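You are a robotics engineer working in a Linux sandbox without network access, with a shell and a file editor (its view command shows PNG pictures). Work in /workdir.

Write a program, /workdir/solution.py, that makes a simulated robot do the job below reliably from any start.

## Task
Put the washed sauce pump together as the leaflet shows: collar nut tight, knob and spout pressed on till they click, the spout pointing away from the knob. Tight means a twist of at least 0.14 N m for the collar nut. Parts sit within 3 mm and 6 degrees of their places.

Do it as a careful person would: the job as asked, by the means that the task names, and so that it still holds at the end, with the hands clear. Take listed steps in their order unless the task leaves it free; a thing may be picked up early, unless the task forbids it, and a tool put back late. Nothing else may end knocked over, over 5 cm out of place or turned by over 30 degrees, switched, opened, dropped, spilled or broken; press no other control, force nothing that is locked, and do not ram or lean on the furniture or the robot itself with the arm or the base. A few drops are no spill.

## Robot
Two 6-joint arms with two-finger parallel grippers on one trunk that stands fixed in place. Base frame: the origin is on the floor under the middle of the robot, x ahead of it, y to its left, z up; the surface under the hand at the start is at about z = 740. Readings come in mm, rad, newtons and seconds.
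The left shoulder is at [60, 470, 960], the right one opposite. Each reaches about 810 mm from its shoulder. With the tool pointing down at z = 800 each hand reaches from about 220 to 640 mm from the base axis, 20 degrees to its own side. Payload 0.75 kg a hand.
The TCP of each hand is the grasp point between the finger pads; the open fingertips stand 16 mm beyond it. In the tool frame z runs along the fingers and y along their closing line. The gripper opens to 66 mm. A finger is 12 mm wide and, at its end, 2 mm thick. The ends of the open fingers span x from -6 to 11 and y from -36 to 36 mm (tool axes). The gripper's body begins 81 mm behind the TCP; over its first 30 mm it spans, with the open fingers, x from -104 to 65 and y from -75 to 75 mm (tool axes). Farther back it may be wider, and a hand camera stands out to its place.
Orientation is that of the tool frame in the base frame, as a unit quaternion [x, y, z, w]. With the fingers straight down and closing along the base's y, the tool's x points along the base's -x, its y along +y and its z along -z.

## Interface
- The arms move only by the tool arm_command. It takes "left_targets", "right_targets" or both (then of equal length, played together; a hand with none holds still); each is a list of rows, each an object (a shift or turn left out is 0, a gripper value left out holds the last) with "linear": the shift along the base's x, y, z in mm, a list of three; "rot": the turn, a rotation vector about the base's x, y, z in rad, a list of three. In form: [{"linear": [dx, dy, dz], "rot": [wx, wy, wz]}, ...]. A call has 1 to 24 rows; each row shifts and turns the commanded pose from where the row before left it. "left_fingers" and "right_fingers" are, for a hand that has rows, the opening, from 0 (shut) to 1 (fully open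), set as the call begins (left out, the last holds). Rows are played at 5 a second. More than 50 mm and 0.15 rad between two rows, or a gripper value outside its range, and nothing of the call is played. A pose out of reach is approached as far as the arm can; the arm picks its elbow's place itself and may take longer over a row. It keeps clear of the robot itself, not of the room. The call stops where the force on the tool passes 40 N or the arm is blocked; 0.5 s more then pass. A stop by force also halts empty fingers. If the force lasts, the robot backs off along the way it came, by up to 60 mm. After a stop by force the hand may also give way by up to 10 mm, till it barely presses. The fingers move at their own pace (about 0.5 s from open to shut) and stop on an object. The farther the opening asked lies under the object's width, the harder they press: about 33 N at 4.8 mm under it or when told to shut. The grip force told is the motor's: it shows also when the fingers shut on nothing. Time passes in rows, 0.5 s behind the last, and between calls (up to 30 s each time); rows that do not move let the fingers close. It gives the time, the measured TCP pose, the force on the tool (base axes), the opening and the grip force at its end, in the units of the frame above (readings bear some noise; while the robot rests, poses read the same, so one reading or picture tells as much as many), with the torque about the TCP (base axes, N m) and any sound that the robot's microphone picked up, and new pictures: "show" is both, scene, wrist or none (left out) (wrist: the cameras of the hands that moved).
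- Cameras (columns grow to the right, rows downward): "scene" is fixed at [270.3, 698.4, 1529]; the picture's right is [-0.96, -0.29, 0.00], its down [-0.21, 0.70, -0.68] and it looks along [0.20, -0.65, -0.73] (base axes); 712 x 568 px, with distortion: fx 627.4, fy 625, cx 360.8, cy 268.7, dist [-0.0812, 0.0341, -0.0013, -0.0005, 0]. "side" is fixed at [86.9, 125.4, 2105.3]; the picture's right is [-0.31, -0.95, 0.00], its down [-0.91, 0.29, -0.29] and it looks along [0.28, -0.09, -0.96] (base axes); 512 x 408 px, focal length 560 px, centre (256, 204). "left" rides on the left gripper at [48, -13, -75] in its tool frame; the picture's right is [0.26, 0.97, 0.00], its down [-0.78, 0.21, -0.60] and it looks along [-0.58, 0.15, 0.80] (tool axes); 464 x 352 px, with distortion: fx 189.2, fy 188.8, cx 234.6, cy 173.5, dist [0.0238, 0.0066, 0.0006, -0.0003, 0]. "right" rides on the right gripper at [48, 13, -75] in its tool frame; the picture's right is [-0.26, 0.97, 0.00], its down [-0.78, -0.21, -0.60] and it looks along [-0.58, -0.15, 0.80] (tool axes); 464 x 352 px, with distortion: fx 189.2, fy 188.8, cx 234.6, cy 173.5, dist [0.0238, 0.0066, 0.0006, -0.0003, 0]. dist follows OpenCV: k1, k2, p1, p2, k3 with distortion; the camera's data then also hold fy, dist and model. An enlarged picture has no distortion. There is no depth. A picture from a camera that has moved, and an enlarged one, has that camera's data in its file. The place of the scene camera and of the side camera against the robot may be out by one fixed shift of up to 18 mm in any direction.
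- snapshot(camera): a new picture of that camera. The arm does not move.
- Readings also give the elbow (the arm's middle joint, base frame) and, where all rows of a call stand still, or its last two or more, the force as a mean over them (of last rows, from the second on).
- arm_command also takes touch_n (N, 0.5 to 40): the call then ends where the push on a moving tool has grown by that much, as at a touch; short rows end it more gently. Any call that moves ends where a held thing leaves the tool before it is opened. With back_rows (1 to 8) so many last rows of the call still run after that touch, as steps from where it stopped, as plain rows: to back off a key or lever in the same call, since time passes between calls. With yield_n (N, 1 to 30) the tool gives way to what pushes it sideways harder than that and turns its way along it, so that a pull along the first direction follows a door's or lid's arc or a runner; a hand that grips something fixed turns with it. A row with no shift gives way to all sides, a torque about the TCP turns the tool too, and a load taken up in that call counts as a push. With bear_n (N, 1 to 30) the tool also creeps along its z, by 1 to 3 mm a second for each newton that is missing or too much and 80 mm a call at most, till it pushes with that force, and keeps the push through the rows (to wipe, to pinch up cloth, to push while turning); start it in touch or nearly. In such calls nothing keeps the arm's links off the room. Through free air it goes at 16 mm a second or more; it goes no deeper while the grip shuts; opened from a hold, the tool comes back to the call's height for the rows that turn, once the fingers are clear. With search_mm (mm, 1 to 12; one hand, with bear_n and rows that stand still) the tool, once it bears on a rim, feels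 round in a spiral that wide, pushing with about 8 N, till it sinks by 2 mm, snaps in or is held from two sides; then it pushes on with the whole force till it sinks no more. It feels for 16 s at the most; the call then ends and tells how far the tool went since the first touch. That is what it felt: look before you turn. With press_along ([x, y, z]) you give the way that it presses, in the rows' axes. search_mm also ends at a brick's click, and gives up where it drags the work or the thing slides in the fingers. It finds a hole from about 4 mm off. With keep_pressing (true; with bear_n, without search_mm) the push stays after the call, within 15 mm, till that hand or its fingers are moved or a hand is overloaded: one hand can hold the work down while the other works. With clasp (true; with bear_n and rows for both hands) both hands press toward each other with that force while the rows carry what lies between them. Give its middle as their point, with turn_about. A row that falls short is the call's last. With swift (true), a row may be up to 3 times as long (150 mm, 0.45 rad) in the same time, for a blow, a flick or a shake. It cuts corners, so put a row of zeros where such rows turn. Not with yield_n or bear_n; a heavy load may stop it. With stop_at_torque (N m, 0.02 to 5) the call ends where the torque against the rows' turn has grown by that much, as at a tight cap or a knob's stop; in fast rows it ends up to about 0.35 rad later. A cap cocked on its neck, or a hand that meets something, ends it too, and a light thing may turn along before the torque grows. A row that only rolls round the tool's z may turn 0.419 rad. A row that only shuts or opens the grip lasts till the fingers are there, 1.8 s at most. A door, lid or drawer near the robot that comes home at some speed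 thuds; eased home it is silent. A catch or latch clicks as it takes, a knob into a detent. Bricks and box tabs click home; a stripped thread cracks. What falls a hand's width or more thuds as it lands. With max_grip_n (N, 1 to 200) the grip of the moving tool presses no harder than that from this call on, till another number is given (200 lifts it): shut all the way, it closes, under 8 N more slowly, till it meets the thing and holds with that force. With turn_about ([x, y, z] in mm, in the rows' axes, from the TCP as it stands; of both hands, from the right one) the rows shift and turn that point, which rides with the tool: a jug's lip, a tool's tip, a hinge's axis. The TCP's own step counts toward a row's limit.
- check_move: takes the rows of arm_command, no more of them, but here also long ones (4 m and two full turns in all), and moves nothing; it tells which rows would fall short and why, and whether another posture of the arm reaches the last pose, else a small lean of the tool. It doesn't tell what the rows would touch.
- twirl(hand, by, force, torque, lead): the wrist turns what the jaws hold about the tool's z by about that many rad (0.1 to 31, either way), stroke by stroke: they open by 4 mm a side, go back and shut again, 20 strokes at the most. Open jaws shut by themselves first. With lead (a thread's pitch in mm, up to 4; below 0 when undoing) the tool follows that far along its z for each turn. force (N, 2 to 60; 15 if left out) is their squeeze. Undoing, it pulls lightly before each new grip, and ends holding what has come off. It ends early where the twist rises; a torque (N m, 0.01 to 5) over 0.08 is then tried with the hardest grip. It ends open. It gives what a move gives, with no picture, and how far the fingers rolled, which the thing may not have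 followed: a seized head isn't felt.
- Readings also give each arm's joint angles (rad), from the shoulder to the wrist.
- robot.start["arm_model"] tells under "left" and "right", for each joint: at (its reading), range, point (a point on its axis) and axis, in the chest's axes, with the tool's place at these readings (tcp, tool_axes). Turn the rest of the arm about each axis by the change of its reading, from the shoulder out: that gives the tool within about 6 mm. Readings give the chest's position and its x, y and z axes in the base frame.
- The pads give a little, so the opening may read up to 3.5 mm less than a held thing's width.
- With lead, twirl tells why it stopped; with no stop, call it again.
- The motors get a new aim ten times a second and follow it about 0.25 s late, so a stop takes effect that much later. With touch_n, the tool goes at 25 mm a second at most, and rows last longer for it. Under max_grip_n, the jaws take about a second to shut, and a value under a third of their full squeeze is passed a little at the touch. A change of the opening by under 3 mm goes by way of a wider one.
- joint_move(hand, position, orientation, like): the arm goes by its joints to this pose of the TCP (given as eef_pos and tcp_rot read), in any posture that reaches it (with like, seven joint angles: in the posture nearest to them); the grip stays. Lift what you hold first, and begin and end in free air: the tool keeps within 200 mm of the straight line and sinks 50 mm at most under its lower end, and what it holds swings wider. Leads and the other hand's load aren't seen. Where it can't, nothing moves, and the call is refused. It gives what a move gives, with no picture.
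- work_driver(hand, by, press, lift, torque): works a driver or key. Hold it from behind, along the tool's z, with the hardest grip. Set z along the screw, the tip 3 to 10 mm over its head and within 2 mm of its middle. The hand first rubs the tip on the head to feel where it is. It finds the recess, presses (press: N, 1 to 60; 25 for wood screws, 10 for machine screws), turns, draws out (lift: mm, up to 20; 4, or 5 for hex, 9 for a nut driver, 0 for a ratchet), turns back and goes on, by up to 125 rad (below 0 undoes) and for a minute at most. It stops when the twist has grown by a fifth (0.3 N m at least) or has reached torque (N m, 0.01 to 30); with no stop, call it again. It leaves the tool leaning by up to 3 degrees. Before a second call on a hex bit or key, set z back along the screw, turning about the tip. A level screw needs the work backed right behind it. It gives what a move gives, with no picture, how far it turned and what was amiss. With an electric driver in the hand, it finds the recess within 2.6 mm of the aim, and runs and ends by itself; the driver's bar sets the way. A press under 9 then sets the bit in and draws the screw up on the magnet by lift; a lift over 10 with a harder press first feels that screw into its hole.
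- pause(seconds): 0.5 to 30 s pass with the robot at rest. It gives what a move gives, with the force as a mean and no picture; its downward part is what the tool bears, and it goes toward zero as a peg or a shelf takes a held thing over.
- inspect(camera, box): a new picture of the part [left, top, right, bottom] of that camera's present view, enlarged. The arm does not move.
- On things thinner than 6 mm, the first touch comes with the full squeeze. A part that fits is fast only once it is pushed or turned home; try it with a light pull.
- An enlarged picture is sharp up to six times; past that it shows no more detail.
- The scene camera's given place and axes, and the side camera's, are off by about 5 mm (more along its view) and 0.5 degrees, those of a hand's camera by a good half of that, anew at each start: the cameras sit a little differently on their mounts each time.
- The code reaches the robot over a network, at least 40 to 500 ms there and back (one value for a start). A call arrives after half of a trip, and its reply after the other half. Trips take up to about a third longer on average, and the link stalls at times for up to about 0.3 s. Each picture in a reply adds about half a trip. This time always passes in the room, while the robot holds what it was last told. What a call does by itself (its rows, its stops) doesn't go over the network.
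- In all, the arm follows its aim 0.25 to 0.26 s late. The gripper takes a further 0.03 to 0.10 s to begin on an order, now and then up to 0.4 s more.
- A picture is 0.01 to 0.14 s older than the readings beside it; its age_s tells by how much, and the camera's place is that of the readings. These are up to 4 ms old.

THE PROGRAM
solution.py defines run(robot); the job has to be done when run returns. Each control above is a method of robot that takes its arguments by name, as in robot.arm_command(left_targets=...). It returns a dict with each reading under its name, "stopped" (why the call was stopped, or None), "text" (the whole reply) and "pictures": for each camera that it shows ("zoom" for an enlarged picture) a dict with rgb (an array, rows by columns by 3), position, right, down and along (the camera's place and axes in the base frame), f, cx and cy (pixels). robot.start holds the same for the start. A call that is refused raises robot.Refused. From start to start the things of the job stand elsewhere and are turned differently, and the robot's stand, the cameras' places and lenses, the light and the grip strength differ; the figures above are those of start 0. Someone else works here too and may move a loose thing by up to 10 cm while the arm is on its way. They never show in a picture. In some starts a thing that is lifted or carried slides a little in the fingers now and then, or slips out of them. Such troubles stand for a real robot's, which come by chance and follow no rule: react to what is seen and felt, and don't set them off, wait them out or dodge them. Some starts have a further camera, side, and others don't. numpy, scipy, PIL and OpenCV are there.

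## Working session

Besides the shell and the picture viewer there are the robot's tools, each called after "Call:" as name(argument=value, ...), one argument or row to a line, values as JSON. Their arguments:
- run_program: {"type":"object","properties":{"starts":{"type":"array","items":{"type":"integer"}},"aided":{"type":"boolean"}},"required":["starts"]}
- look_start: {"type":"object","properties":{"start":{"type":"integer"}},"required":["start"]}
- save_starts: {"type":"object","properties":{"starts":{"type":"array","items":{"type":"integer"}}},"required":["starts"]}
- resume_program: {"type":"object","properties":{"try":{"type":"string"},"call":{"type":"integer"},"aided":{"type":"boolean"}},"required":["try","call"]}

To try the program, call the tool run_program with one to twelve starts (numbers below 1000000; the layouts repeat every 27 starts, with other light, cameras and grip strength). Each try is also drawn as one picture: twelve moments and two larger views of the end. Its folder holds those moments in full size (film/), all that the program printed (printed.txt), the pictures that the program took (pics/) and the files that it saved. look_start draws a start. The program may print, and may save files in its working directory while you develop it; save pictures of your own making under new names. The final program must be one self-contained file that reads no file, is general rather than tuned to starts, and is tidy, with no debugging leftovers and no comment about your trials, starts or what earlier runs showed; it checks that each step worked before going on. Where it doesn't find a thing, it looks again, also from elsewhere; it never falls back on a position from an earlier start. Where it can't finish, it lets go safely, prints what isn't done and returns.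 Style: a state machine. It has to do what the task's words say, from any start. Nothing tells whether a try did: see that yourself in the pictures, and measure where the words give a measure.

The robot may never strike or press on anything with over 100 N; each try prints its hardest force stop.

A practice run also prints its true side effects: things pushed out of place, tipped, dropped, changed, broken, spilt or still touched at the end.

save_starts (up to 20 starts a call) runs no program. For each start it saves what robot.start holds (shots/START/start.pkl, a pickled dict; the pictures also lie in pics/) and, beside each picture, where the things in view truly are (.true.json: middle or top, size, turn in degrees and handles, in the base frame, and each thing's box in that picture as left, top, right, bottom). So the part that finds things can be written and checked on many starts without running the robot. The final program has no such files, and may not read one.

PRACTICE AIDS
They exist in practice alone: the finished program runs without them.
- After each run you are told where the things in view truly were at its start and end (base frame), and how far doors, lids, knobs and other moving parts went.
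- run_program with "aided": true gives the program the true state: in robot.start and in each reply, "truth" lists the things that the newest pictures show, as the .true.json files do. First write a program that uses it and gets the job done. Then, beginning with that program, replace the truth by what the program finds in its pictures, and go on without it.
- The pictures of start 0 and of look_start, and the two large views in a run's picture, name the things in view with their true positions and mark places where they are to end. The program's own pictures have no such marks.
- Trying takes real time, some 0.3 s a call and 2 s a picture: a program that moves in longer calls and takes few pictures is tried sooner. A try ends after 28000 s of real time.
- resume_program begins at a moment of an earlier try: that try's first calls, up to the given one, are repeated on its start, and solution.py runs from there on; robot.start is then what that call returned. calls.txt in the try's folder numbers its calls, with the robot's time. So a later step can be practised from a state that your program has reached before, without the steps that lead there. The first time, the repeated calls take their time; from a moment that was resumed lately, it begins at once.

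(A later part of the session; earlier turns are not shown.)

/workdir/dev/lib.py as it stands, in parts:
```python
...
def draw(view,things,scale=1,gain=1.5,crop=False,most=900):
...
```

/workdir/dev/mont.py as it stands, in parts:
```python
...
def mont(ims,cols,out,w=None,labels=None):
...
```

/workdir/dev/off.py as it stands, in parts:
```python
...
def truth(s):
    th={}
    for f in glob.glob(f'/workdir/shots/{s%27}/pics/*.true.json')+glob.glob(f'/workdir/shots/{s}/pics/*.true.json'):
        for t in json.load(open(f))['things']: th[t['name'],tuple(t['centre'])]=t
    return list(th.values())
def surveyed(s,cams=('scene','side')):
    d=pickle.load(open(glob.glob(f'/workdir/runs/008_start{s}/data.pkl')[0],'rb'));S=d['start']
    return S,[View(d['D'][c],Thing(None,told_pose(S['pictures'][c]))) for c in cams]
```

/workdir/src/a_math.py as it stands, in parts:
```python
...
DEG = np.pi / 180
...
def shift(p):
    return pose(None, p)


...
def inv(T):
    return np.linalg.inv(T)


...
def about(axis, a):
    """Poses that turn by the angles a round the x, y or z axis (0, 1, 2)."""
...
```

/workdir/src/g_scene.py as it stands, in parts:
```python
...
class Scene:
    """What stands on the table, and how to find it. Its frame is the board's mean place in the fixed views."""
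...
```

```bash
cd /workdir && cat src/e_arm.py src/f_parts.py src/g_scene.py
```

```text
# ---------------------------------------------------------------- one arm

UPPER, CROOK, FORE, HAND = np.hypot(59.55, 300), np.arctan2(59.55, 300), 300.0, 199.75
LOWEST = np.array([-3.054, -1.815, 0.035, -3.054, -1.833, -3.054])
HIGHEST = np.array([3.054, 1.222, 3.107, 3.054, 2.199, 3.054])


def weight_on(q):
    """Roughly the torque that the arm's weight puts on each joint (N m)."""
    (_, _, _, s3, s4, _), (_, _, _, c3, c4, _) = np.sin(q).T, np.cos(q).T
    s, c = np.sin(q.T[1] + q.T[2]), np.cos(q.T[1] + q.T[2])
    elbow = 4 * s + 0.8 * (s * c4 + c * c3 * s4)
    return np.array([0 * s, 6 * np.sin(q.T[1] + CROOK) + elbow, elbow, -0.8 * s * s3 * s4,
                     0.8 * (c * s4 + s * c3 * c4), 0 * s]).T


class Linkage:
    """Where joint readings truly put a hand: the arm's geometry, with errors that are learnt from its camera.

    The errors are a step of the whole arm, an offset and a sag of each joint, and a passing step of the hand.
    """
    PASSING = np.r_[[1.5] * 3, [0.5 * DEG] * 3] ** 2
    GRAIN = np.r_[[0.4] * 3, [0.08 * DEG] * 3] ** 2

    def __init__(self, side, q):
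        self.side, self.shoulder = side, np.array([60, -470 * side, 960.0])
        self.errors = np.zeros(24)
        self.doubt = np.diag(np.r_[np.r_[[30] * 3, np.array([0.5, 0.5, 0.7, 0.7, 0.7, 1, 4, 3, 4]) * DEG,
                                         0, 0.002, 0.002, 0.015, 0.015, 0] ** 2, self.PASSING])
        self.learn(q, self.true_pose(q), inv(inv(self.pose_doubt(q)) + spread(12, 90)))

    def frames(self, q):
        """The frames of the six joints and of the tool, by the book."""
        q, s = np.asarray(q).T, self.side
        links = (shift(self.shoulder) @ about(2, s * q[0]), about(1, q[1]),
                 shift((59.55, 0, 300)) @ about(1, q[2] - np.pi / 2), shift(FORE * X) @ about(0, s * q[3]),
                 about(1, q[4]), about(0, s * q[5]), shift(HAND * X) @ about(1, np.pi / 2))
        return list(itertools.accumulate(links, np.matmul))

    def jacobian(self, q):
        *joints, tool = self.frames(q)
        axes = np.array([T[:3, k] * (1 if k == 1 else self.side) for T, k in zip(joints, (2, 1, 1, 0, 1, 0))])
        return np.c_[np.cross(axes, tool[:3, 3] - np.array(joints)[:, :3, 3]), axes].T

    def book_joints(self, T, bend):
        """Joint angles for tool poses by the book, with the wrist bent the one way (1) or the other (-1)."""
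        wrist = T[..., :3, 3] - HAND * T[..., :3, 2] - self.shoulder
        way, span = np.arctan2(wrist[..., 1], wrist[..., 0]), np.clip(norm(wrist), 20, UPPER + FORE - 1e-3)
        slope = angle(wrist, Z)
        upper = slope - np.arccos((UPPER ** 2 + span ** 2 - FORE ** 2) / (2 * UPPER * span)) - CROOK
        fore = slope + np.arccos((FORE ** 2 + span ** 2 - UPPER ** 2) / (2 * FORE * span))
        M = about(1, np.pi / 2 - fore) @ about(2, -way) @ T
        return np.stack([self.side * way, upper, fore - upper,
                         self.side * np.arctan2(bend * M[..., 1, 2], -bend * M[..., 2, 2]),
                         bend * np.arccos(np.clip(M[..., 0, 2], -1, 1)),
                         self.side * np.arctan2(bend * M[..., 0, 1], -bend * M[..., 0, 0])], -1)

    def offsets(self, q, errors):
        return errors[6:12] + errors[12:18] * weight_on(q)

    def ends(self, errors):
        return shift(errors[:3]) @ turn(errors[3:6], self.shoulder), nudge(np.eye(4), errors[18:])

    def true_pose(self, q, errors=None):
        errors = self.errors if errors is None else errors
        base, hand = self.ends(errors)
        return base @ self.frames(q + self.offsets(q, errors))[-1] @ hand

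    def joints(self, T, bend):
        """The readings at which the hand truly has these poses."""
        base, hand = self.ends(self.errors)
        true = self.book_joints(inv(base) @ T @ inv(hand), bend)
        return true - self.offsets(true - self.offsets(true, self.errors), self.errors)

    def nearest(self, T, like):
        both = np.array([self.joints(T, bend) for bend in (1, -1)])
        both += 2 * np.pi * np.rint((like - both) / (2 * np.pi))
        return both[np.argmin(norm(both - like))]

    def slopes(self, q):
        T = self.true_pose(q)
        return np.array([step_to(T, self.true_pose(q, self.errors + 1e-5 * e)) for e in np.eye(24)]).T / 1e-5

    def pose_doubt(self, q):
        J = self.slopes(q)
        return J @ self.doubt @ J.T

    def learn(self, q, T, doubt):
        """Takes in that the hand was seen at T, which leaves it in so much doubt."""
        J = self.slopes(q)
        before = J @ self.doubt @ J.T
        gain = self.doubt @ J.T @ inv(before)
        for _ in range(4):
            self.errors = self.errors + gain @ step_to(self.true_pose(q), T)
        self.doubt = self.doubt - gain @ (before - doubt) @ gain.T
        self.doubt = (self.doubt + self.doubt.T) / 2

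    def forget(self, moved):
        """Lets the passing error fade as the joints move."""
        kept = np.r_[np.ones(18), np.full(6, np.exp(-moved / 0.6))]
        self.errors, self.doubt = self.errors * kept, self.doubt * np.outer(kept, kept)
        self.doubt[18:, 18:] += np.diag((1 - kept[18:] ** 2) * self.PASSING + (moved > 0) * self.GRAIN)


class Lag:
    """How far a motor must aim past its joint to move it: sag and friction, both learnt as the arm moves."""
    SAG = np.array([0, 2.7, 2.4, 13, 10.5, 0]) / 1000
    DRAG = np.array([[4.5, 4.5, 5.5, 1.2, 1.5, 3.3], [0, 1.05, 0, 0, 0, 0]]) / 1000
    SCATTER = np.array([1.0, 2.6, 5, 3, 4.3, 4]) / 1000

    def __init__(self):
        self.learnt = np.tile([0.0, 1.0], (6, 1))
        self.doubt = np.array([np.diag([s, 0.25]) ** 2 for s in self.SCATTER])

    def terms(self, q, way):
        return np.c_[np.ones(6), way * (self.DRAG[0] + self.DRAG[1] * abs(weight_on(q)))]

    def lead(self, q, way):
        return dot(self.terms(q, way), self.learnt) - self.SAG * weight_on(q)

    def unsettle(self, much):
        self.doubt[:, 0, 0] += much * self.SCATTER ** 2

    def learn(self, q, way, lead, joints):
        terms = self.terms(q, way)
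        spread_ = dot(self.doubt, terms[:, None])
        gain = joints[:, None] * spread_ / (dot(spread_, terms) + self.SCATTER ** 2)[:, None]
        self.learnt += gain * np.clip(lead - self.lead(q, way), -5 * self.SCATTER, 5 * self.SCATTER)[:, None]
        self.doubt -= gain[:, :, None] * spread_[:, None]


class Stopped(Exception):
    """The robot ended a move early."""


class Arm:
    """Moves one arm by its joints, making up for their friction, and keeps track of its hand."""

    def __init__(self, robot, name):
        self.robot, self.name, self.side = robot, name, 1 if name == "right" else -1
        self.q = np.delete(robot.start[name + "_joint angles"], 2)
        self.links = Linkage(self.side, self.q)
        self.hand = Thing(PALM, margin=3)
        self.fingers = [Thing(shape, None, self.hand, 1.2) for shape in FINGERS]
        self.read(robot.start)
        self.eye = Thing(None, inv(self.links.frames(self.q)[-1]) @ told_pose(robot.start["pictures"][name]), self.hand)
        self.aim, self.way, self.lag = self.q, np.zeros(6), Lag()
        self.held = None

    def read(self, reply):
        q = np.delete(reply[self.name + "_joint angles"], 2)
        missing = reply[self.name + "_eef_pos"] - self.links.frames(q)[-1][:3, 3]
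        q += np.clip(np.linalg.pinv(self.links.jacobian(q)[:3]) @ missing, -5e-4, 5e-4)
        self.links.forget(norm(q - self.q))
        self.q, self.hand.T = q, self.links.true_pose(q)
        self.force, self.torque = (np.array(reply[self.name + key]) for key in ("_wrist_force", "_ft_torque"))
        self.width, self.reply = reply[self.name + "_gripper_width"], reply
        for finger, side in zip(self.fingers, (1, -1)):
            finger.local = shift(side * self.width / 2 * Y)

    def jump(self, q):
        """Lets the robot find its own way to these joint angles, which also tells where it aims."""
        T = self.links.frames(q)[-1]
        self.read(self.robot.joint_move(hand=self.name, position=T[:3, 3].tolist(), like=np.insert(q, 2, 0).tolist(),
                                        orientation=Rotation.from_matrix(T[:3, :3]).as_quat().tolist()))
        self.aim, self.way = q, np.zeros(6)

    def send(self, aims, opening=None, **options):
        """Has the motors aim at these joint angles in turn."""
        poses, rows = self.links.frames(np.vstack([self.aim, *aims]))[-1], []
        for step in map(step_to, poses, poses[1:]):
            n = int(max(norm(step[:3]) / 49, norm(step[3:]) / 0.147)) + 1
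            rows += [{"linear": (step[:3] / n).tolist(), "rot": (step[3:] / n).tolist()}] * n
        if opening is not None:
            options[self.name + "_fingers"] = float(np.clip(opening / 66, 0, 1))
        for first in range(0, len(rows), 24):
            self.read(self.robot.arm_command(**{self.name + "_targets": rows[first:first + 24]}, **options))
            if self.reply["stopped"]:
                self.aim = self.q
                raise Stopped(self.reply["stopped"])
        self.aim = aims[-1]

    def follow(self, path, free=True, **options):
        """Takes the joints along a path. In free air, where they come to rest tells how they lag."""
        aims, last, driven, start = [], self.q, np.zeros(6, bool), self.q
        for q in path:
            moves = abs(q - last) > 0.5 * Lag.SCATTER
            self.way, last = np.where(moves, np.sign(q - last), self.way), np.where(moves, q, last)
            driven |= moves
            aims.append(q + self.lag.lead(q, self.way))
        self.lag.unsettle(0.05 + min(2 * norm(path[-1] - start), 1))
        self.send(aims, **options)
        if free:
            self.lag.learn(self.q, self.way, self.aim - self.q, driven)

    def line(self, goal, pace, start=None):
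        """The joint path that takes the hand straight to a pose, at so many mm a row."""
        path = [self.q if start is None else start]
        T = self.links.true_pose(path[0])
        step = step_to(T, goal)
        n = int(max(norm(step[:3]), 250 * norm(step[3:])) / pace) + 1
        for share in np.arange(1, n + 1) / n:
            path.append(self.links.nearest(nudge(T, share * step), path[-1]))
        return np.array(path[1:])

    def glide(self, goal, pace=10, **options):
        self.follow(self.line(goal, pace), **options)
# ---------------------------------------------------------------- the parts


class Part(Thing):
    """A loose thing, with the ways in which it comes to rest on something flat (rotation vectors, degrees)."""

    def __init__(self, name, shape, rests, round_=True):
        super().__init__(shape)
        self.name, self.round, self.stands = name, round_, []
        for R in map(turn, np.array(rests) * DEG):
            self.stands.append(shift(np.r_[-apply(R, shape.middle)[:2], -apply(R, shape.touch)[:, 2].min()]) @ R)
        self.rests = np.vstack([round_z(1 if round_ and abs(T[2, 2]) > 0.99 else 36 if shape.radius > 30 else 12) @ T for T in self.stands])
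# ---------------------------------------------------------------- finding things

FLAT = (50, 50, 0.3), (0.3, 0.3, 30)


def board_in(view):
    """The board's pose as one fixed view has it, or None."""
    r, g, b = cv2.blur(view.rgb, (5, 5)).transpose(2, 0, 1).astype(np.float32) + 3
    green = np.float32((g > 1.2 * r) & (g > 1.13 * b))
    board, best = Thing(BOARD), 0.35
    cells = grid(np.arange(-400, 400, 4), np.arange(-700, 700, 4), [0]).reshape(200, 350, 3)
    for T in shift((500, 0, BOARD_TOP)) @ about(2, np.arange(-30, 31, 2) * DEG):
        seen = cv2.remap(green, view.project(apply(T, cells))[0].astype(np.float32), None, cv2.INTER_LINEAR)
        share = cv2.blur(cv2.blur(seen, (155, 71), borderType=cv2.BORDER_CONSTANT), (5, 5))
        if share.max() > best:
            best, board.T = share.max(), T @ shift(cells.reshape(-1, 3)[share.argmax()])
    if board.T is None:
        return None
    poses = hunt([view], [board], board, scatter(1500, (12, 12, 18), (0, 0, 2)), 3)
    return board.T if best_fit([view], [board], board, poses, spread(15, (0.7, 0.7, 3))) > 0.3 else None


class Scene:
    """What stands on the table, and how to find it. Its frame is the board's mean place in the fixed views."""

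    def __init__(self, views):
        told = {view.eye: T for view in views if (T := board_in(view)) is not None}
        middle = np.mean(list(told.values()), 0)
        self.board = Thing(BOARD, shift(np.r_[middle[:2, 3], BOARD_TOP]) @ about(2, heading(middle[:, 0])))
        for eye, T in told.items():
            eye.T = self.board.T @ inv(T) @ eye.T
        self.leaflet, self.jar = Part("leaflet", LEAFLET, [0 * X], False), Part("jar", JAR, [0 * X], False)
        self.lid, self.body = Part("lid", LID, [0 * X], False), Part("pump body", BODY, [0 * X, 91 * X, -91 * X], False)
        self.nut, self.knob = Part("collar nut", NUT, [0 * X, 90 * X]), Part("knob", KNOB, [0 * X, 90 * X])
        self.spout, self.plunger = Part("spout", SPOUT, [103 * X, -103 * X, 31 * Y], False), Part("plunger", PLUNGER, [0 * X, 96 * X])
        self.spring = Part("spring", SPRING, [0 * X, 90 * X])
        self.rings, self.balls = [Part("ring", RING, [0 * X, 90 * X]) for _ in "12"], [Part("ball", BALL, [0 * X]) for _ in "12"]
        self.parts = [self.jar, self.lid, self.body, self.nut, self.knob, self.spout, self.plunger, self.spring,
                      *self.rings, *self.balls]
        self.spots = apply(self.board.T, grid(np.arange(-210, 270, 3), np.arange(-440, 441, 3), [0]))
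        self.spots[:, 2] = self.floor(self.spots)

    @property
    def things(self):
        return [thing for thing in (self.board, self.leaflet, *self.parts) if thing.local is not None]

    def floor(self, points):
        """The height of the table or the board under each point."""
        return np.where((abs(apply(inv(self.board.T), points)[..., :2]) < BOARD.high[:2]).all(-1), BOARD_TOP, TABLE)

    def drop(self, part, way, most):
        """Slides a part along a way till it rests on something, if that is within so many mm."""
        points = apply(part.T, part.shape.touch)
        under = [t for t in self.things if t is not part and t.middle[2] < part.middle[2] + 12
                 and t.distance(part.middle) < part.shape.radius + most and t in (self.board, self.lid)]
        above, below = -most, most
        while below - above > 0.4:
            t = (above + below) / 2
            moved = points + t * way
            free = min([moved[:, 2].min() - TABLE] + [thing.distance(moved).min() for thing in under]) > -0.3
            above, below = (t, below) if free else (above, t)
        if -most < above and below < most:
            part.T = shift(above * way) @ part.T
        return -most < above and below < most

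    def fit_loose(self, views, part, T, mm=4):
        """Fits a part that lies near this pose, level or leaning on something, and gives the evidence for it."""
        part.T, results = T, []
        views = [view for view in views if view.frames(part.middle)]
        if not views:
            return 0
        scale = max(view.f[0] / view.project(part.middle)[1] for view in views)
        main = max(views, key=lambda view: view.sees(apply(T, part.shape.touch[::10])).sum())
        sight = unit(part.middle - main.eye.T[:3, 3])
        for lean in 7, 0.5:
            if lean < 1:
                up = min((part.T[:3, :3] @ stand[2, :3] for stand in part.stands), key=lambda up: angle(up, Z))
                part.T = turn(swing(up, Z), part.middle) @ part.T
            self.drop(part, sight, 22)
            steps = scatter(400, (mm, mm, 0), (lean, lean, 6))
            steps[:, :3] += np.cross(steps[:, 3:], part.T[:3, 3] - part.middle)
            part.T, mm = hunt(views, [part], part, steps, max(3, round(scale)), 1)[0], 2
            for depth, reaches in (3, (6, 4)), (0.7, (3, 3)):
                known = spread_at(part.T, shift(part.middle), (3, 3, depth), (lean, lean, 8))
                fit(views, [part], {part: known}, [round(r * max(1, scale / 2)) for r in reaches], 200)
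                free, rests = part.T, self.drop(part, sight, 8)
            aloft = abs(free - part.T)[2, 3] if rests else 8
            part.T = free
            results.append((evidence(views, part)[0] - 0.005 * lean - 0.03 * max(aloft - 2, 0), part.T))
        score, part.T = max(results, key=lambda r: r[0])
        others = [t for t in self.things[1:] if t is not part]
        return score - 0.5 * any(t.distance(apply(part.T, part.shape.touch)).min() < -3 for t in others)

    def guesses(self, view, part, spots):
        """Likely poses of a part on these spots, level or leaning off an edge of the board."""
        coarse, which = np.unique((spots[:, :2] // 12) @ (1, 1000), return_index=True, return_inverse=True)[1:]
        spots = spots[view.sees(spots[coarse] + 25 * Z)[which] & view.frames(spots)]
        ways = [(part.rests, spots)]
        for out in (X, -X, Y, -Y) * (part.shape is not BALL):
            at = apply(inv(self.board.T), spots)
            beyond = at @ out - abs(out) @ BOARD.high
            band = spots[(abs(beyond - 8) < 0.6 * part.shape.radius) & (abs(at) < BOARD.high + 30).all(1)]
            lean = turn(self.board.T[:3, :3] @ np.cross(Z, out) * min(17, 800 / part.shape.radius) * DEG)
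            ways.append((lean @ part.rests, np.c_[band[:, :2], np.full(len(band), TABLE + 8)]))
        return distinct([f for rests, at in ways if len(at) for f in likely_poses(view, part.shape, rests, at)], 5)

    def find(self, views, part, near=None, within=np.inf):
        """Looks for a part on the table. Gives whether it was found; if not, it has no pose."""
        part.parent, part.local, results = None, None, [(0.42, None)]
        spots = self.spots if near is None else self.spots[norm((self.spots - near)[:, :2]) < within]
        for view in views:
            view.screens = [t for t in view.screens if not isinstance(t, Part) and t is not self.board] + self.things
        for rank, poses in enumerate(itertools.zip_longest(*[self.guesses(view, part, spots) for view in views])):
            results += [(self.fit_loose(views, part, T), part.T) for T in poses if T is not None]
            if max(score for score, _ in results) > 0.85 - 0.1 * rank:
                break
        part.score, part.local = max(results, key=lambda r: r[0])
        return part.local is not None

    def find_leaflet(self, views):
        self.leaflet.T = self.board.T @ shift((270, 0, TABLE - BOARD_TOP))
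        poses = hunt(views, [self.leaflet], self.leaflet, scatter(12000, (130, 200, 0), (0, 0, 30)), 10, 8)
        if best_fit(views, [self.leaflet], self.leaflet, poses, spread(*FLAT), (20, 12, 7, 4)) < 0.4:
            self.leaflet.local = None
```

```bash
cd /workdir && cat dev/build.py dev/lib.py dev/off.py dev/t_find.py dev/t_survey.py; ls dev runs | head -100
```

```text
import glob,sys
s='\n\n'.join(open(f).read() for f in sorted(glob.glob('/workdir/src/*.py')))
for f in sys.argv[1:]: s+='\n\n'+open(f'/workdir/dev/{f}.py').read()
open('/workdir/solution.py','w').write(s)
compile(s,'solution.py','exec');print(len(s.splitlines()),'lines')
import glob,pickle,sys,time,json,os
sys.path.insert(0,'/workdir/dev')
for _f in sorted(glob.glob('/workdir/src/*.py')): exec(compile(open(_f).read(),_f,'exec'))
from mont import mont
np.set_printoptions(precision=2,suppress=True,linewidth=200)
def draw(view,things,scale=1,gain=1.5,crop=False,most=900):
    im=np.clip(view.rgb[:,:,::-1].astype(float)*gain,0,255).astype(np.uint8)
    ls=outlines([view],things,most);o=np.zeros(2)
    if crop and ls:
        uv=np.vstack([l.pixels()[0] for l in ls if crop is True or l.thing is crop] or [np.array([[0,0],view.size])]);c=(uv.min(0)+uv.max(0))/2;h=(uv.max(0)-uv.min(0)).max()/2*1.15+4
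        o=c-h;size=(int(scale),int(scale));scale=scale/(2*h)
    else: size=tuple((view.size*scale).astype(int))
    im=cv2.warpAffine(im,np.array([[scale,0,-o[0]*scale],[0,scale,-o[1]*scale]]),size,flags=cv2.INTER_CUBIC)
    for l in ls:
        for p,b in zip(l.pixels()[0],l.border):
            cv2.circle(im,tuple(int(x) for x in (p-o)*scale*16),10,(0,0,255) if b else (255,255,0),-1,cv2.LINE_AA,4)
    return im
from lib import *
def truth(s):
    th={}
    for f in glob.glob(f'/workdir/shots/{s%27}/pics/*.true.json')+glob.glob(f'/workdir/shots/{s}/pics/*.true.json'):
        for t in json.load(open(f))['things']: th[t['name'],tuple(t['centre'])]=t
    return list(th.values())
def surveyed(s,cams=('scene','side')):
    d=pickle.load(open(glob.glob(f'/workdir/runs/008_start{s}/data.pkl')[0],'rb'));S=d['start']
    return S,[View(d['D'][c],Thing(None,told_pose(S['pictures'][c]))) for c in cams]
import sys,time; sys.path.insert(0,'/workdir/dev')
from off import *
cams=sys.argv[1].split(',');ims=[]
for s in map(int,sys.argv[2:]):
    S,V=surveyed(s,cams);t0=time.time();W=Scene(V);tr=truth(s);B=shift([t for t in tr if 'board' in t['name']][0]['centre'][:2]+[752])@inv(W.board.T)
    W.find_leaflet(V);o=[f"leaf {None if W.leaflet.local is None else support(V,[W.leaflet]).round(2)}"]
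    for p in W.parts:
        t1=time.time();ok=W.find(V,p);n=p.name.split()[-1]
        if ok:
            e=min(norm(apply(B,p.middle)-t['centre']) for t in tr if t['name'].endswith(n))
        o.append(f"{n[:4]} {'%.0f'%e if ok else 'MISS'} {p.score:.2f}")
    print(s,'%.0fs'%(time.time()-t0),' | '.join(o),flush=True)
    ims.append(draw(V[0],W.things,1,1.1))
    cv2.imwrite(f'v/s{s}.png',ims[-1])
import pickle,time,os
np.set_printoptions(precision=2,suppress=True,linewidth=200)
def run(robot):
    log=open('log.txt','w')
    def P(*a): print(*a,file=log,flush=True)
    start=int(os.getcwd().split('start')[-1]);t0=time.time()
    arms=[Arm(robot,h) for h in('left','right')]
    cams=[Camera(robot,c,Thing(None,told_pose(robot.start['pictures'][c]))) for c in('scene','side') if c in robot.start['pictures']]
    G=np.array([(x,y,750) for x in np.linspace(280,710,10) for y in np.linspace(-420,400,16)])
    def occl(A,q,eye):
        F=A.links.frames(q);pts=np.vstack([np.linspace(F[i][:3,3],F[j][:3,3],7) for i,j in((1,2),(2,3),(3,6))]);r=np.r_[[50]*7,[45]*7,45,50,75,85,70,45,30]
        w=unit(G-eye);d=norm(np.cross(w[:,None],(pts-eye)[None]));return (d<r).any(1).mean()
    for A in arms:
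        A.park=min([np.array([a,-.9,2.25,0,1.5,0]) for a in(.5,0,-.6,-1.2)],key=lambda q:occl(A,q,cams[0].eye.T[:3,3]))
        A.jump(A.park);P(A.park,A.reply['t'],time.time()-t0)
    area=np.array(list(itertools.product((250,760),(-480,480),(740,800))))
    D={}
    for c in cams:
        v=c.mosaic(area,.8,[]);D[c.name]=dict(rgb=v.rgb,f=v.f[0],cx=v.centre[0]+.5,cy=v.centre[1]+.5);P(v.size,time.time()-t0)
    pickle.dump(dict(D=D,start=robot.start,q=[A.q for A in arms]),open('data.pkl','wb'))
    if start not in(0,9): return
    R=[]
    for A in arms:
        osend=A.send
        def send(*a,**k):
            osend(*a,**k);R.append((A.side,A.aim,A.q,A.force,A.torque,A.reply['t']))
        A.send=send
        az=A.side*.75
        for r,tilt in((400,20),(670,38),(540,10),(480,-20)):
            T=shift(A.links.shoulder+[r*np.cos(az),r*np.sin(az),-20])@about(2,az+.3)@about(1,np.pi-tilt*DEG)
            q=A.links.nearest(T,A.q);A.follow(np.linspace(A.q,q,int(abs(q-A.q).sum()/.14)+2)[1:])
            P('at',r,tilt,step_to(A.hand.T,T)[:3],((A.aim-A.q)*1e3).round())
            for i in range(2):
                A.read(robot.pause(seconds=2));P('  creep',((A.aim-A.q)*1e3).round())
            for d in((0,0,-30),(3,0,0),(0,3,0),(-3,-3,0),(0,0,-8),(0,0,20)):
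                T=shift(d)@T;o=[]
                for i in range(4):
                    A.glide(T);o.append(step_to(A.hand.T,T)[:3].round(1))
                    if norm(o[-1])<.8: break
                P('  ',d,*o,(A.leads*1e3).round().astype(int).tolist())
        A.follow(np.linspace(A.q,A.park,20)[1:])
    pickle.dump(R,open('moves.pkl','wb'))
dev:
__pycache__
base.py
build.py
dims.py
lib.py
mont.py
off.py
t_find.py
t_id.py
t_id2.py
t_survey.py

runs:
002_start0
003_start0
005_start2
006_start2
006_start32
007_start2
008_start0
008_start10
008_start12
008_start14
008_start15
008_start4
008_start5
008_start9
009_start0
010_start0
```

View /workdir/start0/pics/000_scene.png

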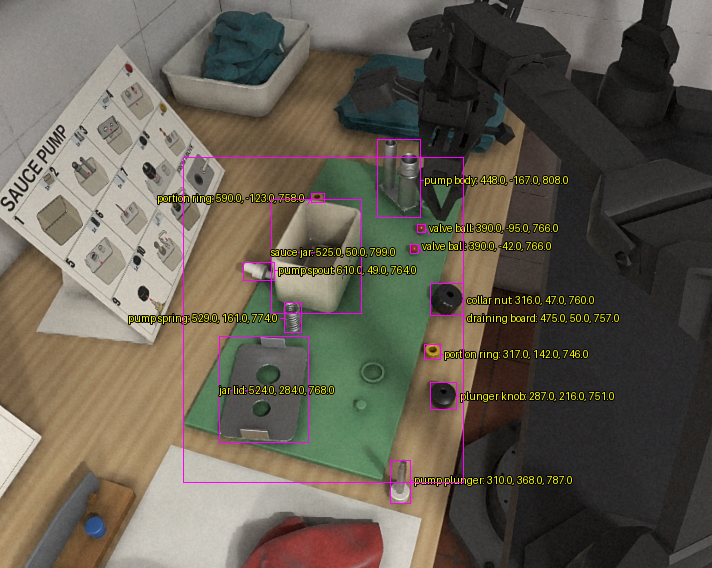

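```bash
cd /workdir && cat dev/dims.py dev/mont.py; ls v | head -80; ls runs/002_start0/pics runs/003_start0/pics runs/006_start2/pics | grep png | tr '\n' ' '; python3 -c "
import sys;sys.path.insert(0,'dev')
from off import *
for t in truth(0): print(t)
"
```

```text
from lib import *
def arc(c,r,a0,a1,n): return [(c[0]+r*np.cos(a*DEG),c[1]+r*np.sin(a*DEG)) for a in np.linspace(a0,a1,n)]
def tube(ri,ro,z0,z1,c=0.5,ci=None):
    ci=c if ci is None else ci
    return [(ri,z0),(ro,z0),(ro,z1-c),(ro-c,z1),(ri+ci,z1),(ri,z1-ci)]
def slab(r,z0,z1,c): return [(0,z0),(r-c,z0),(r,z0+c),(r,z1-c),(r-c,z1),(0,z1)]
P0=dict(
board=dict(a=140,b=310,c=1.2,sx=-85,sy=-205,so=14,si=8.5,rx=-85,ry=150,ro=17,ri=13.5,rh=7,px=-85,py=207,pr=8,ph=14,br=6,bh=9),
jar=dict(a=50,b=75,r=14,w=4,h=95,c=1,cb=3,sa=19,sb=45,s1=12,u2=4.5,sh=21,sw=7.5,s3=19.5,fl=5),
body=dict(x0=-44,x1=44,w=18,h=12,xb=-24,xo=28,rb=16,ib=13,ro=11,io=8,fr=19.5,f0=91,f1=95,hb=112,ho=112,c=.6,ci=.6,cf=1),
lid=dict(a=76,b=51,r=15,z0=6,z1=9,xb=-24,xo=28,rb=16.7,ro=11.7,tx=72,tw=18,tt=2,h=32),
ball=dict(r=7),
plunger=dict(r=12.5,h=12,c=1,rr=5,hs=84,rt=4,H=94,ct=1,cs=.3),
ring=dict(r=10.7,i=5.6,h=12,c=.4,ci=1),
nut=dict(r=22.2,h=27.5,c=1.2,i=5.6),
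knob=dict(r0=15.5,r1=17.3,r2=18,r3=17.3,r4=15.5,h=22),
spout=dict(rs=7.7,hs=16,cs=1,rc=12,hc=32,hc2=34,rc2=9,rp=6,x1=0,z1=62,x2=62,z2=62,x3=72,z3=40,b1=12,b2=10),
finger=dict(y0=0,k=.075,zt=16,t=1,m=.5,ym=27,xf=8.5,xr=-2.5,kf=.19,hf=9,kr=.367,hr=-19,bx=18,bz=-52,br=9.5),
spring=dict(r=11,w=.8,n=10,h=45),
)
def bend(pts,cuts):
    pts=np.array(pts,float);out=[pts[0]]
    for a,b,c,k in zip(pts,pts[1:],pts[2:],cuts):
        p,q=b+unit(a-b)*k,b+unit(c-b)*k
        out+=[(1-t)**2*p+2*t*(1-t)*b+t*t*q for t in np.linspace(0,1,7)]
    return out+[pts[-1]]
def build(name,d):
    g=type('P',(),d)
    if name=='board': return Shape(Lathe('green',slab(2.5,-12,0,g.c),core=(g.a-2.5,g.b-2.5),pitch=6),Lathe('green',tube(g.si,g.so,0,22),(g.sx,g.sy,0)),Lathe('green',tube(g.ri,g.ro,0,g.rh),(g.rx,g.ry,0)),Lathe('green',slab(g.pr,-1,g.ph,1),(g.px,g.py,0)),
        *[Lathe('green',tube(4,g.br,0,g.bh),(-85,y,0)) for y in(-92,-145)])
    if name=='jar': return Shape(Lathe('cream',[(0,0),(g.r-g.cb,0),(g.r,g.cb),(g.r,g.h-g.c),(g.r-g.c,g.h),(g.r-g.w+g.c,g.h),(g.r-g.w,g.h-g.c),(g.r-g.w,g.fl),(0,g.fl)],core=(g.a-g.r,g.b-g.r)),
        *[Hull('cream',[(s*(a+u),v*b,z)[::1] if k==0 else (v*b,s*(a+u),z) for v in(-1,1) for u,z in((0,g.fl),(0,g.s1),(g.u2,g.sh),(g.sw,g.s3),(g.sw-.1,g.fl))]) for s in(-1,1) for k,(a,b) in enumerate(((g.sa,g.sb),(g.sb,g.sa)))])
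    if name=='body': return Shape(Lathe('steel',slab(2,0,g.h,g.cf),((g.x0+g.x1)/2,0,0),((g.x1-g.x0)/2-2,g.w-2)),
        Lathe('steel',[(g.ib,g.h),(g.rb,g.h),(g.rb,g.f0),(g.fr,g.f0),(g.fr,g.f1),(g.rb,g.f1)]+tube(g.ib,g.rb,0,g.hb,g.c,g.ci)[2:],(g.xb,0,0)),Lathe('steel',tube(g.io,g.ro,g.h,g.ho,g.c,g.ci),(g.xo,0,0)))
    if name=='lid': return Shape(Lathe('steel',[(0,g.z0),(g.r,g.z0),(g.r,g.z1),(0,g.z1)],core=(g.a-g.r,g.b-g.r)),*[box('steel',(s*g.tx-g.tt,-g.tw,g.z1),(s*g.tx+g.tt,g.tw,g.h)) for s in(-1,1)],
        holes=tuple(Lathe('steel',[(0,g.z0),(r,g.z0),(r,g.z1),(0,g.z1)],(x,0,0)) for x,r in((g.xb,g.rb),(g.xo,g.ro))))
    if name=='ball': return Shape(Lathe('red',[(0,7-g.r)]+arc((0,7),g.r,-80,80,17)+[(0,7+g.r)]))
    if name=='plunger': return Shape(Lathe('white',slab(g.r,0,g.h,g.c)),Lathe('steel',[(0,g.h),(g.rr,g.h),(g.rr,g.hs-g.cs),(g.rt,g.hs),(g.rt,g.H-g.ct),(g.rt-g.ct,g.H),(0,g.H)]))
    if name=='ring': return Shape(Lathe('yellow',[(g.i,g.ci),(g.i+g.ci,0),(g.r-g.c,0),(g.r,g.c)]+tube(g.i,g.r,0,g.h,g.c,g.ci)[2:],pitch=2))
    if name=='nut': return Shape(Lathe('black',[(17,0),(g.r,0),(g.r,g.h-g.c),(g.r-g.c,g.h),(g.i,g.h),(g.i,14),(17,14)]))
    if name=='knob': return Shape(Lathe('black',[(0,10),(4.2,10),(4.2,0),(g.r0,0),(g.r1,g.h/4),(g.r2,g.h/2),(g.r3,g.h*.75),(g.r4,g.h),(0,g.h)]))
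    if name=='spout': return Shape(Lathe('white',[(0,0),(g.rs-g.cs,0),(g.rs,g.cs),(g.rs,g.hs),(g.rc,g.hs),(g.rc,g.hc),(g.rc2,g.hc2),(0,g.hc2)]),Pipe('white',bend([(0,0,30),(g.x1,0,g.z1),(g.x2,0,g.z2),(g.x3,0,g.z3)],(g.b1,g.b2)),g.rp))
    if name in('finger','fingerm'):
        m=1 if name=='finger' else -1
        def pl(*xz): return Hull('black',[(x,m*y,z) for x,z in xz for y in(g.y0+g.k*(g.zt-z),min(g.y0+g.t+g.m*(g.zt-z),g.ym))],2)
        return Shape(pl((g.xf,g.zt),(g.xr,g.zt),(g.xf+g.kf*56,-40),(g.hf,-40)),pl((g.xf-3,g.zt-1),(g.xr,g.zt),(g.xr-g.kr*54,-38),(g.xr-g.kr*68,-52),(g.hr,-56),(g.hr+18*.36,-38)),
           pl((g.xf+g.kf*56-1,-40),(g.hf,-40),*arc((g.bx,g.bz),g.br,50,-70,5)),pl((-27,-54),(-20,-62),(-19,-78),(18,-78),(18,-58)))
    if name=='spring':
        t=np.linspace(0,1,300);a=t*2*np.pi*g.n
        return Shape(Lathe('steel',[(g.r-.3,0),(g.r+.3,0),(g.r+.3,g.h),(g.r-.3,g.h)]),drawn=(Pipe('steel',np.c_[g.r*np.cos(a),g.r*np.sin(a),g.w+t*(g.h-2*g.w)],g.w,Z,12),))
def load(run,start,P):
    D=pickle.load(open(f'/workdir/runs/{run}/data.pkl','rb'));th={}
    for f in glob.glob(f'/workdir/shots/{start}/pics/*.true.json'):
        for t in json.load(open(f))['things']: th[t['name'],tuple(t['centre'])]=t
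    S={n:build(n,P[n]) for n in P};things=[]
    for t in th.values():
        n=t['name'].split()[-1]
        if n not in S: continue
        T=turn(Z*DEG*(t['yaw'] if n not in('jar','board') else 0));T[:3,3]=t['centre'][:2]+[t['foot_top_z'][0]+12*(n=='board')]
        x=Thing(S[n],T);x.name=n;x.t=t;things.append(x)
    views=[];eyes={}
    for i,d in enumerate(D):
        if 'box' not in d: eyes[d['cam']]=Thing(None,told_pose(d))
        v=View(d,eyes[d['cam']],things);v.d=d;v.i=i;views.append(v)
    return views,things
from scipy.spatial import cKDTree
def pics(run):
    D=[];last={}
    for f in sorted(glob.glob(f'/workdir/runs/{run}/pics/*.png')):
        d={k:(np.array(v) if isinstance(v,list) else v) for k,v in json.load(open(f[:-3]+'json')).items()};d['rgb']=cv2.imread(f)[:,:,::-1];cam=f[:-4].split('_')[-1];d['n']=int(os.path.basename(f).split('_')[0]);d['tag']=str(d['n'])
        if cam=='zoom': d['box']=1;cam=min(last,key=lambda c:norm(last[c]-d['position']))
        else: last[cam]=d['position']
        d['cam']=cam;D.append(d)
    return D
def ba(sets,P,names,reaches,sig=0.6,fixed=()):
    "sets: list of (views,things,free)"
    keys=[(n,k) for n in names for k in P[n] if (n,k) not in fixed];free={}
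    for s in sets: free.update(s[2])
    slot={m:slice(6*i,6*i+6) for i,m in enumerate(free)};n0=6*len(free);N=n0+len(keys);home={m:m.T for m in free}
    prior=np.zeros((N,N))
    for m,s in slot.items(): prior[s,s]=free[m]
    prior[n0:,n0:]=np.eye(len(keys))/sig**2
    for reach in reaches:
        S={n:build(n,P[n]) for n in names};tr={}
        for n,k in keys:
            e=build(n,dict(P[n],**{k:P[n][k]+1e-4})).edge;tr[n,k]=(cKDTree(e),e)
        lines=[]
        for V,th,_ in sets:
            for t in th:
                if t.name in S: t.shape=S[t.name]
            lines+=outlines(V,th,700)
        for l in lines:
            l.measure(reach);cols=[];J=[]
            if 'box' not in l.view.d: l.trust*=.3
            for m in slot:
                if l.thing.rides(m)!=l.view.eye.rides(m): cols+=list(range(N))[slot[m]];J.append(l.lever(m))
            for i,(n,k) in enumerate(keys):
                if n==l.thing.name:
                    dd,j=tr[n,k][0].query(l.points);dp=(tr[n,k][1][j]-l.points)*1e4*(dd<.01)[:,None];cols.append(n0+i);J.append(dot(dp@l.thing.T[:3,:3].T,l.pull)[:,None])
            l.cols=np.array(cols,int);l.J=np.hstack(J) if J else np.zeros((len(l.points),0))
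        back=np.concatenate([step_to(m.T,home[m]) for m in free]+[np.zeros(len(keys))]);step=np.zeros(N)
        for width in np.geomspace(.6*reach,max(.2*reach,.8),6):
            H,g=prior.copy(),prior@back
            for l in lines:
                t,w=l.match(l.J@step[l.cols],width);W=l.J.T*(w/max(.6,width/2)**2);H[np.ix_(l.cols,l.cols)]+=W@l.J;g[l.cols]+=W@t
            step=np.linalg.solve(H,g)
        for m,s in slot.items(): m.T=nudge(m.T,step[s])
        for (n,k),x in zip(keys,step[n0:]): P[n][k]+=x
        for V,_,_ in sets:
            for v in V: v.cache.clear()
    sd=np.sqrt(np.diag(inv(H)))[n0:]
    for V,th,_ in sets:
        for t in th:
            if t.name in names: t.shape=build(t.name,P[t.name])
    for n in names: print(n,' '.join(f"{k}={P[n][k]:.2f}"+('?' if s>.2 else '') for (m,k),s in zip(keys,sd) if m==n))
def rect(v,O,U,W,rng,px=6,g=.5):
    u,w=np.meshgrid(np.arange(rng[0],rng[1],1/px),np.arange(rng[3],rng[2],-1/px));uv=v.project(O+u[...,None]*U+w[...,None]*W)[0]
    im=cv2.remap((255*(v.rgb[:,:,::-1]/255)**g).astype('uint8'),uv.astype('f4'),None,cv2.INTER_CUBIC)
    for a in range(rng[0],rng[1],10):
        for b in range(rng[2],rng[3],10): cv2.circle(im,((a-rng[0])*px,(rng[3]-b)*px),1+(a==0 or b==0),(0,0,255) if a%50 and b%50 else (0,255,255),-1)
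    return im
import sys,cv2,numpy as np
def mont(ims,cols,out,w=None,labels=None):
    ims=[cv2.imread(i) if isinstance(i,str) else i for i in ims]
    if w: ims=[cv2.resize(i,(w,int(i.shape[0]*w/i.shape[1])),interpolation=cv2.INTER_AREA if w<i.shape[1] else cv2.INTER_CUBIC) for i in ims]
    H=max(i.shape[0] for i in ims);W=max(i.shape[1] for i in ims)
    rows=(len(ims)+cols-1)//cols
    M=np.zeros((rows*H,cols*W,3),np.uint8)
    for k,i in enumerate(ims):
        if i.ndim==2: i=cv2.cvtColor(i,cv2.COLOR_GRAY2BGR)
        i=i.copy()
        if labels: cv2.putText(i,str(labels[k]),(3,14),0,0.5,(0,255,255),1)
        M[k//cols*H:k//cols*H+i.shape[0],k%cols*W:k%cols*W+i.shape[1]]=i
    cv2.imwrite(out,M)
if __name__=='__main__':
    out,cols,w=sys.argv[1],int(sys.argv[2]),int(sys.argv[3])
    fs=sys.argv[4:]
    mont(fs,cols,out,w or None,[f.split('/')[1][-8:]+':'+f.split('/')[-1][:-4] for f in fs])
a.png
b.png
s0.png
s10.png
s12.png
s14.png
s15.png
s4.png
s5.png
s9.png
000_left.png 000_right.png 000_scene.png 000_side.png 001_zoom.png 002_zoom.png 003_zoom.png 004_zoom.png 005_zoom.png 006_zoom.png 007_zoom.png 008_zoom.png 000_left.png 000_right.png 000_scene.png 000_side.png 001_left.png 003_left.png 004_zoom.png 005_zoom.png 006_zoom.png 007_zoom.png 008_zoom.png 009_zoom.png 010_zoom.png 011_zoom.png 012_zoom.png 014_zoom.png 015_zoom.png 016_zoom.png 000_left.png 000_right.png 000_scene.png 000_side.png 007_scene.png 008_zoom.png 009_zoom.png 010_zoom.png 011_zoom.png 012_zoom.png 013_zoom.png 014_zoom.png 015_zoom.png 016_zoom.png 017_zoom.png 018_zoom.png 019_side.png 020_zoom.png 021_zoom.png 023_zoom.png 024_zoom.png 025_zoom.png 026_zoom.png 027_zoom.png 028_zoom.png 029_zoom.png 030_zoom.png 031_zoom.png 032_left.png 034_left.png 035_zoom.png 036_left.png 038_left.png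 039_zoom.png 040_left.png 042_left.png 043_zoom.png 044_left.png 046_left.png 047_zoom.png 048_left.png 050_left.png 051_zoom.png 052_left.png 054_left.png 055_zoom.png 056_left.png 058_zoom.png 059_left.png 061_zoom.png 062_left.png 064_left.png 065_zoom.png 066_left.png 068_left.png 069_zoom.png 095_right.png 097_right.png 098_zoom.png 099_right.png 101_right.png 102_zoom.png 103_right.png 104_zoom.png 105_right.png 107_right.png 108_zoom.png 109_right.png 110_right.png 112_zoom.png 113_right.png 114_right.png 115_zoom.png 116_right.png 118_right.png 119_zoom.png 120_right.png 121_right.png 122_zoom.png 124_right.png 125_right.png 126_zoom.png 127_right.png 129_right.png 130_zoom.png 131_right.png 132_right.png 133_zoom.png 134_right.png 136_zoom.png {'name': 'pump body', 'centre': [448.0, -167.0, 808.0], 'size': [88.0, 39.0, 112.0], 'yaw': -40.0, 'tilt': 0, 'foot_top_z': [752.0, 864.0], 'box': [-10, 60, 69, 110]}
{'name': 'jar lid', 'centre': [524.0, 284.0, 768.0], 'size': [152.0, 102.0, 32.0], 'yaw': 103.0, 'tilt': 0, 'foot_top_z': [752.0, 784.0], 'box': [242, 154, 295, 190]}
{'name': 'valve ball', 'centre': [390.0, -42.0, 766.0], 'size': [14.0, 14.0, 14.0], 'yaw': 90.0, 'tilt': 0, 'foot_top_z': [759.0, 773.0], 'box': [114, 69, 124, 79]}
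{'name': 'valve ball', 'centre': [390.0, -95.0, 766.0], 'size': [14.0, 14.0, 14.0], 'yaw': 90.0, 'tilt': 0, 'foot_top_z': [759.0, 773.0], 'box': [75, 59, 87, 69]}
{'name': 'pump spring', 'centre': [529.0, 161.0, 774.0], 'size': [24.0, 23.0, 45.0], 'yaw': 3.0, 'tilt': 0, 'foot_top_z': [752.0, 797.0], 'box': [218, 159, 229, 179]}
{'name': 'pump plunger', 'centre': [310.0, 368.0, 787.0], 'size': [25.0, 25.0, 94.0], 'yaw': 118.0, 'tilt': 0, 'foot_top_z': [740.0, 834.0], 'box': [353, 78, 398, 104]}
{'name': 'portion ring', 'centre': [590.0, -123.0, 758.0], 'size': [22.0, 21.0, 12.0], 'yaw': -50.0, 'tilt': 0, 'foot_top_z': [752.0, 764.0]}
{'name': 'portion ring', 'centre': [317.0, 142.0, 746.0], 'size': [22.0, 21.0, 12.0], 'yaw': 1.0, 'tilt': 0, 'foot_top_z': [740.0, 752.0], 'box': [234, 47, 247, 64]}
{'name': 'collar nut', 'centre': [316.0, 47.0, 760.0], 'size': [45.0, 45.0, 28.0], 'yaw': -180.0, 'tilt': 18, 'foot_top_z': [740.0, 780.0], 'box': [162, 14, 197, 57]}
{'name': 'plunger knob', 'centre': [287.0, 216.0, 751.0], 'size': [36.0, 36.0, 22.0], 'yaw': -90.0, 'tilt': 180, 'foot_top_z': [740.0, 762.0], 'box': [278, 33, 304, 62]}
{'name': 'pump spout', 'centre': [610.0, 49.0, 764.0], 'size': [88.0, 24.0, 68.0], 'yaw': -89.0, 'tilt': 103, 'foot_top_z': [744.0, 783.0]}
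{'name': 'sauce jar', 'centre': [525.0, 50.0, 799.0], 'size': [150.0, 100.0, 95.0], 'yaw': -90.0, 'tilt': 0, 'foot_top_z': [752.0, 847.0], 'box': [131, 130, 211, 203]}
{'name': 'draining board', 'centre': [475.0, 50.0, 757.0], 'size': [620.0, 280.0, 34.0], 'yaw': -90.0, 'tilt': 0, 'foot_top_z': [740.0, 774.0], 'box': [-16, -15, 352, 203]}
```

```bash
cd /workdir && cat > dev/t_lid.py <<'E'
import sys; sys.path.insert(0,'/workdir/dev')
from off import *
ims=[]
for s in (0,4,5,9,10,14):
    S,V=surveyed(s);W=Scene(V);tr=truth(s);B=shift([t for t in tr if 'board' in t['name']][0]['centre'][:2]+[752])@inv(W.board.T)
    t=[t for t in tr if 'lid' in t['name']][0];print(t)
    W.lid.T=inv(B)@shift(t['centre'][:2]+[t['foot_top_z'][0]])@about(2,t['yaw']*DEG)
    ims.append(draw(V[0],[W.lid],480,1.5,True))
mont(ims,3,'v/a.png')
E
python3 dev/t_lid.py
```

```text
{'name': 'jar lid', 'centre': [524.0, 284.0, 768.0], 'size': [152.0, 102.0, 32.0], 'yaw': 103.0, 'tilt': 0, 'foot_top_z': [752.0, 784.0], 'box': [242, 154, 295, 190]}
{'name': 'jar lid', 'centre': [346.0, 119.0, 768.0], 'size': [152.0, 102.0, 32.0], 'yaw': -175.0, 'tilt': 0, 'foot_top_z': [752.0, 784.0], 'box': [146, -7, 221, 100]}
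{'name': 'jar lid', 'centre': [593.0, 206.0, 768.0], 'size': [152.0, 102.0, 32.0], 'yaw': 28.0, 'tilt': 0, 'foot_top_z': [752.0, 784.0], 'box': [215, 183, 260, 231]}
{'name': 'jar lid', 'centre': [608.0, 220.0, 768.0], 'size': [152.0, 102.0, 32.0], 'yaw': -5.0, 'tilt': 0, 'foot_top_z': [752.0, 784.0], 'box': [232, 191, 294, 249]}
{'name': 'jar lid', 'centre': [633.0, 259.0, 766.0], 'size': [152.0, 102.0, 32.0], 'yaw': 172.0, 'tilt': 8, 'foot_top_z': [738.0, 793.0], 'box': [210, 174, 258, 215]}
{'name': 'jar lid', 'centre': [561.0, 275.0, 768.0], 'size': [152.0, 102.0, 32.0], 'yaw': 57.0, 'tilt': 0, 'foot_top_z': [752.0, 784.0], 'box': [226, 168, 293, 222]}
```

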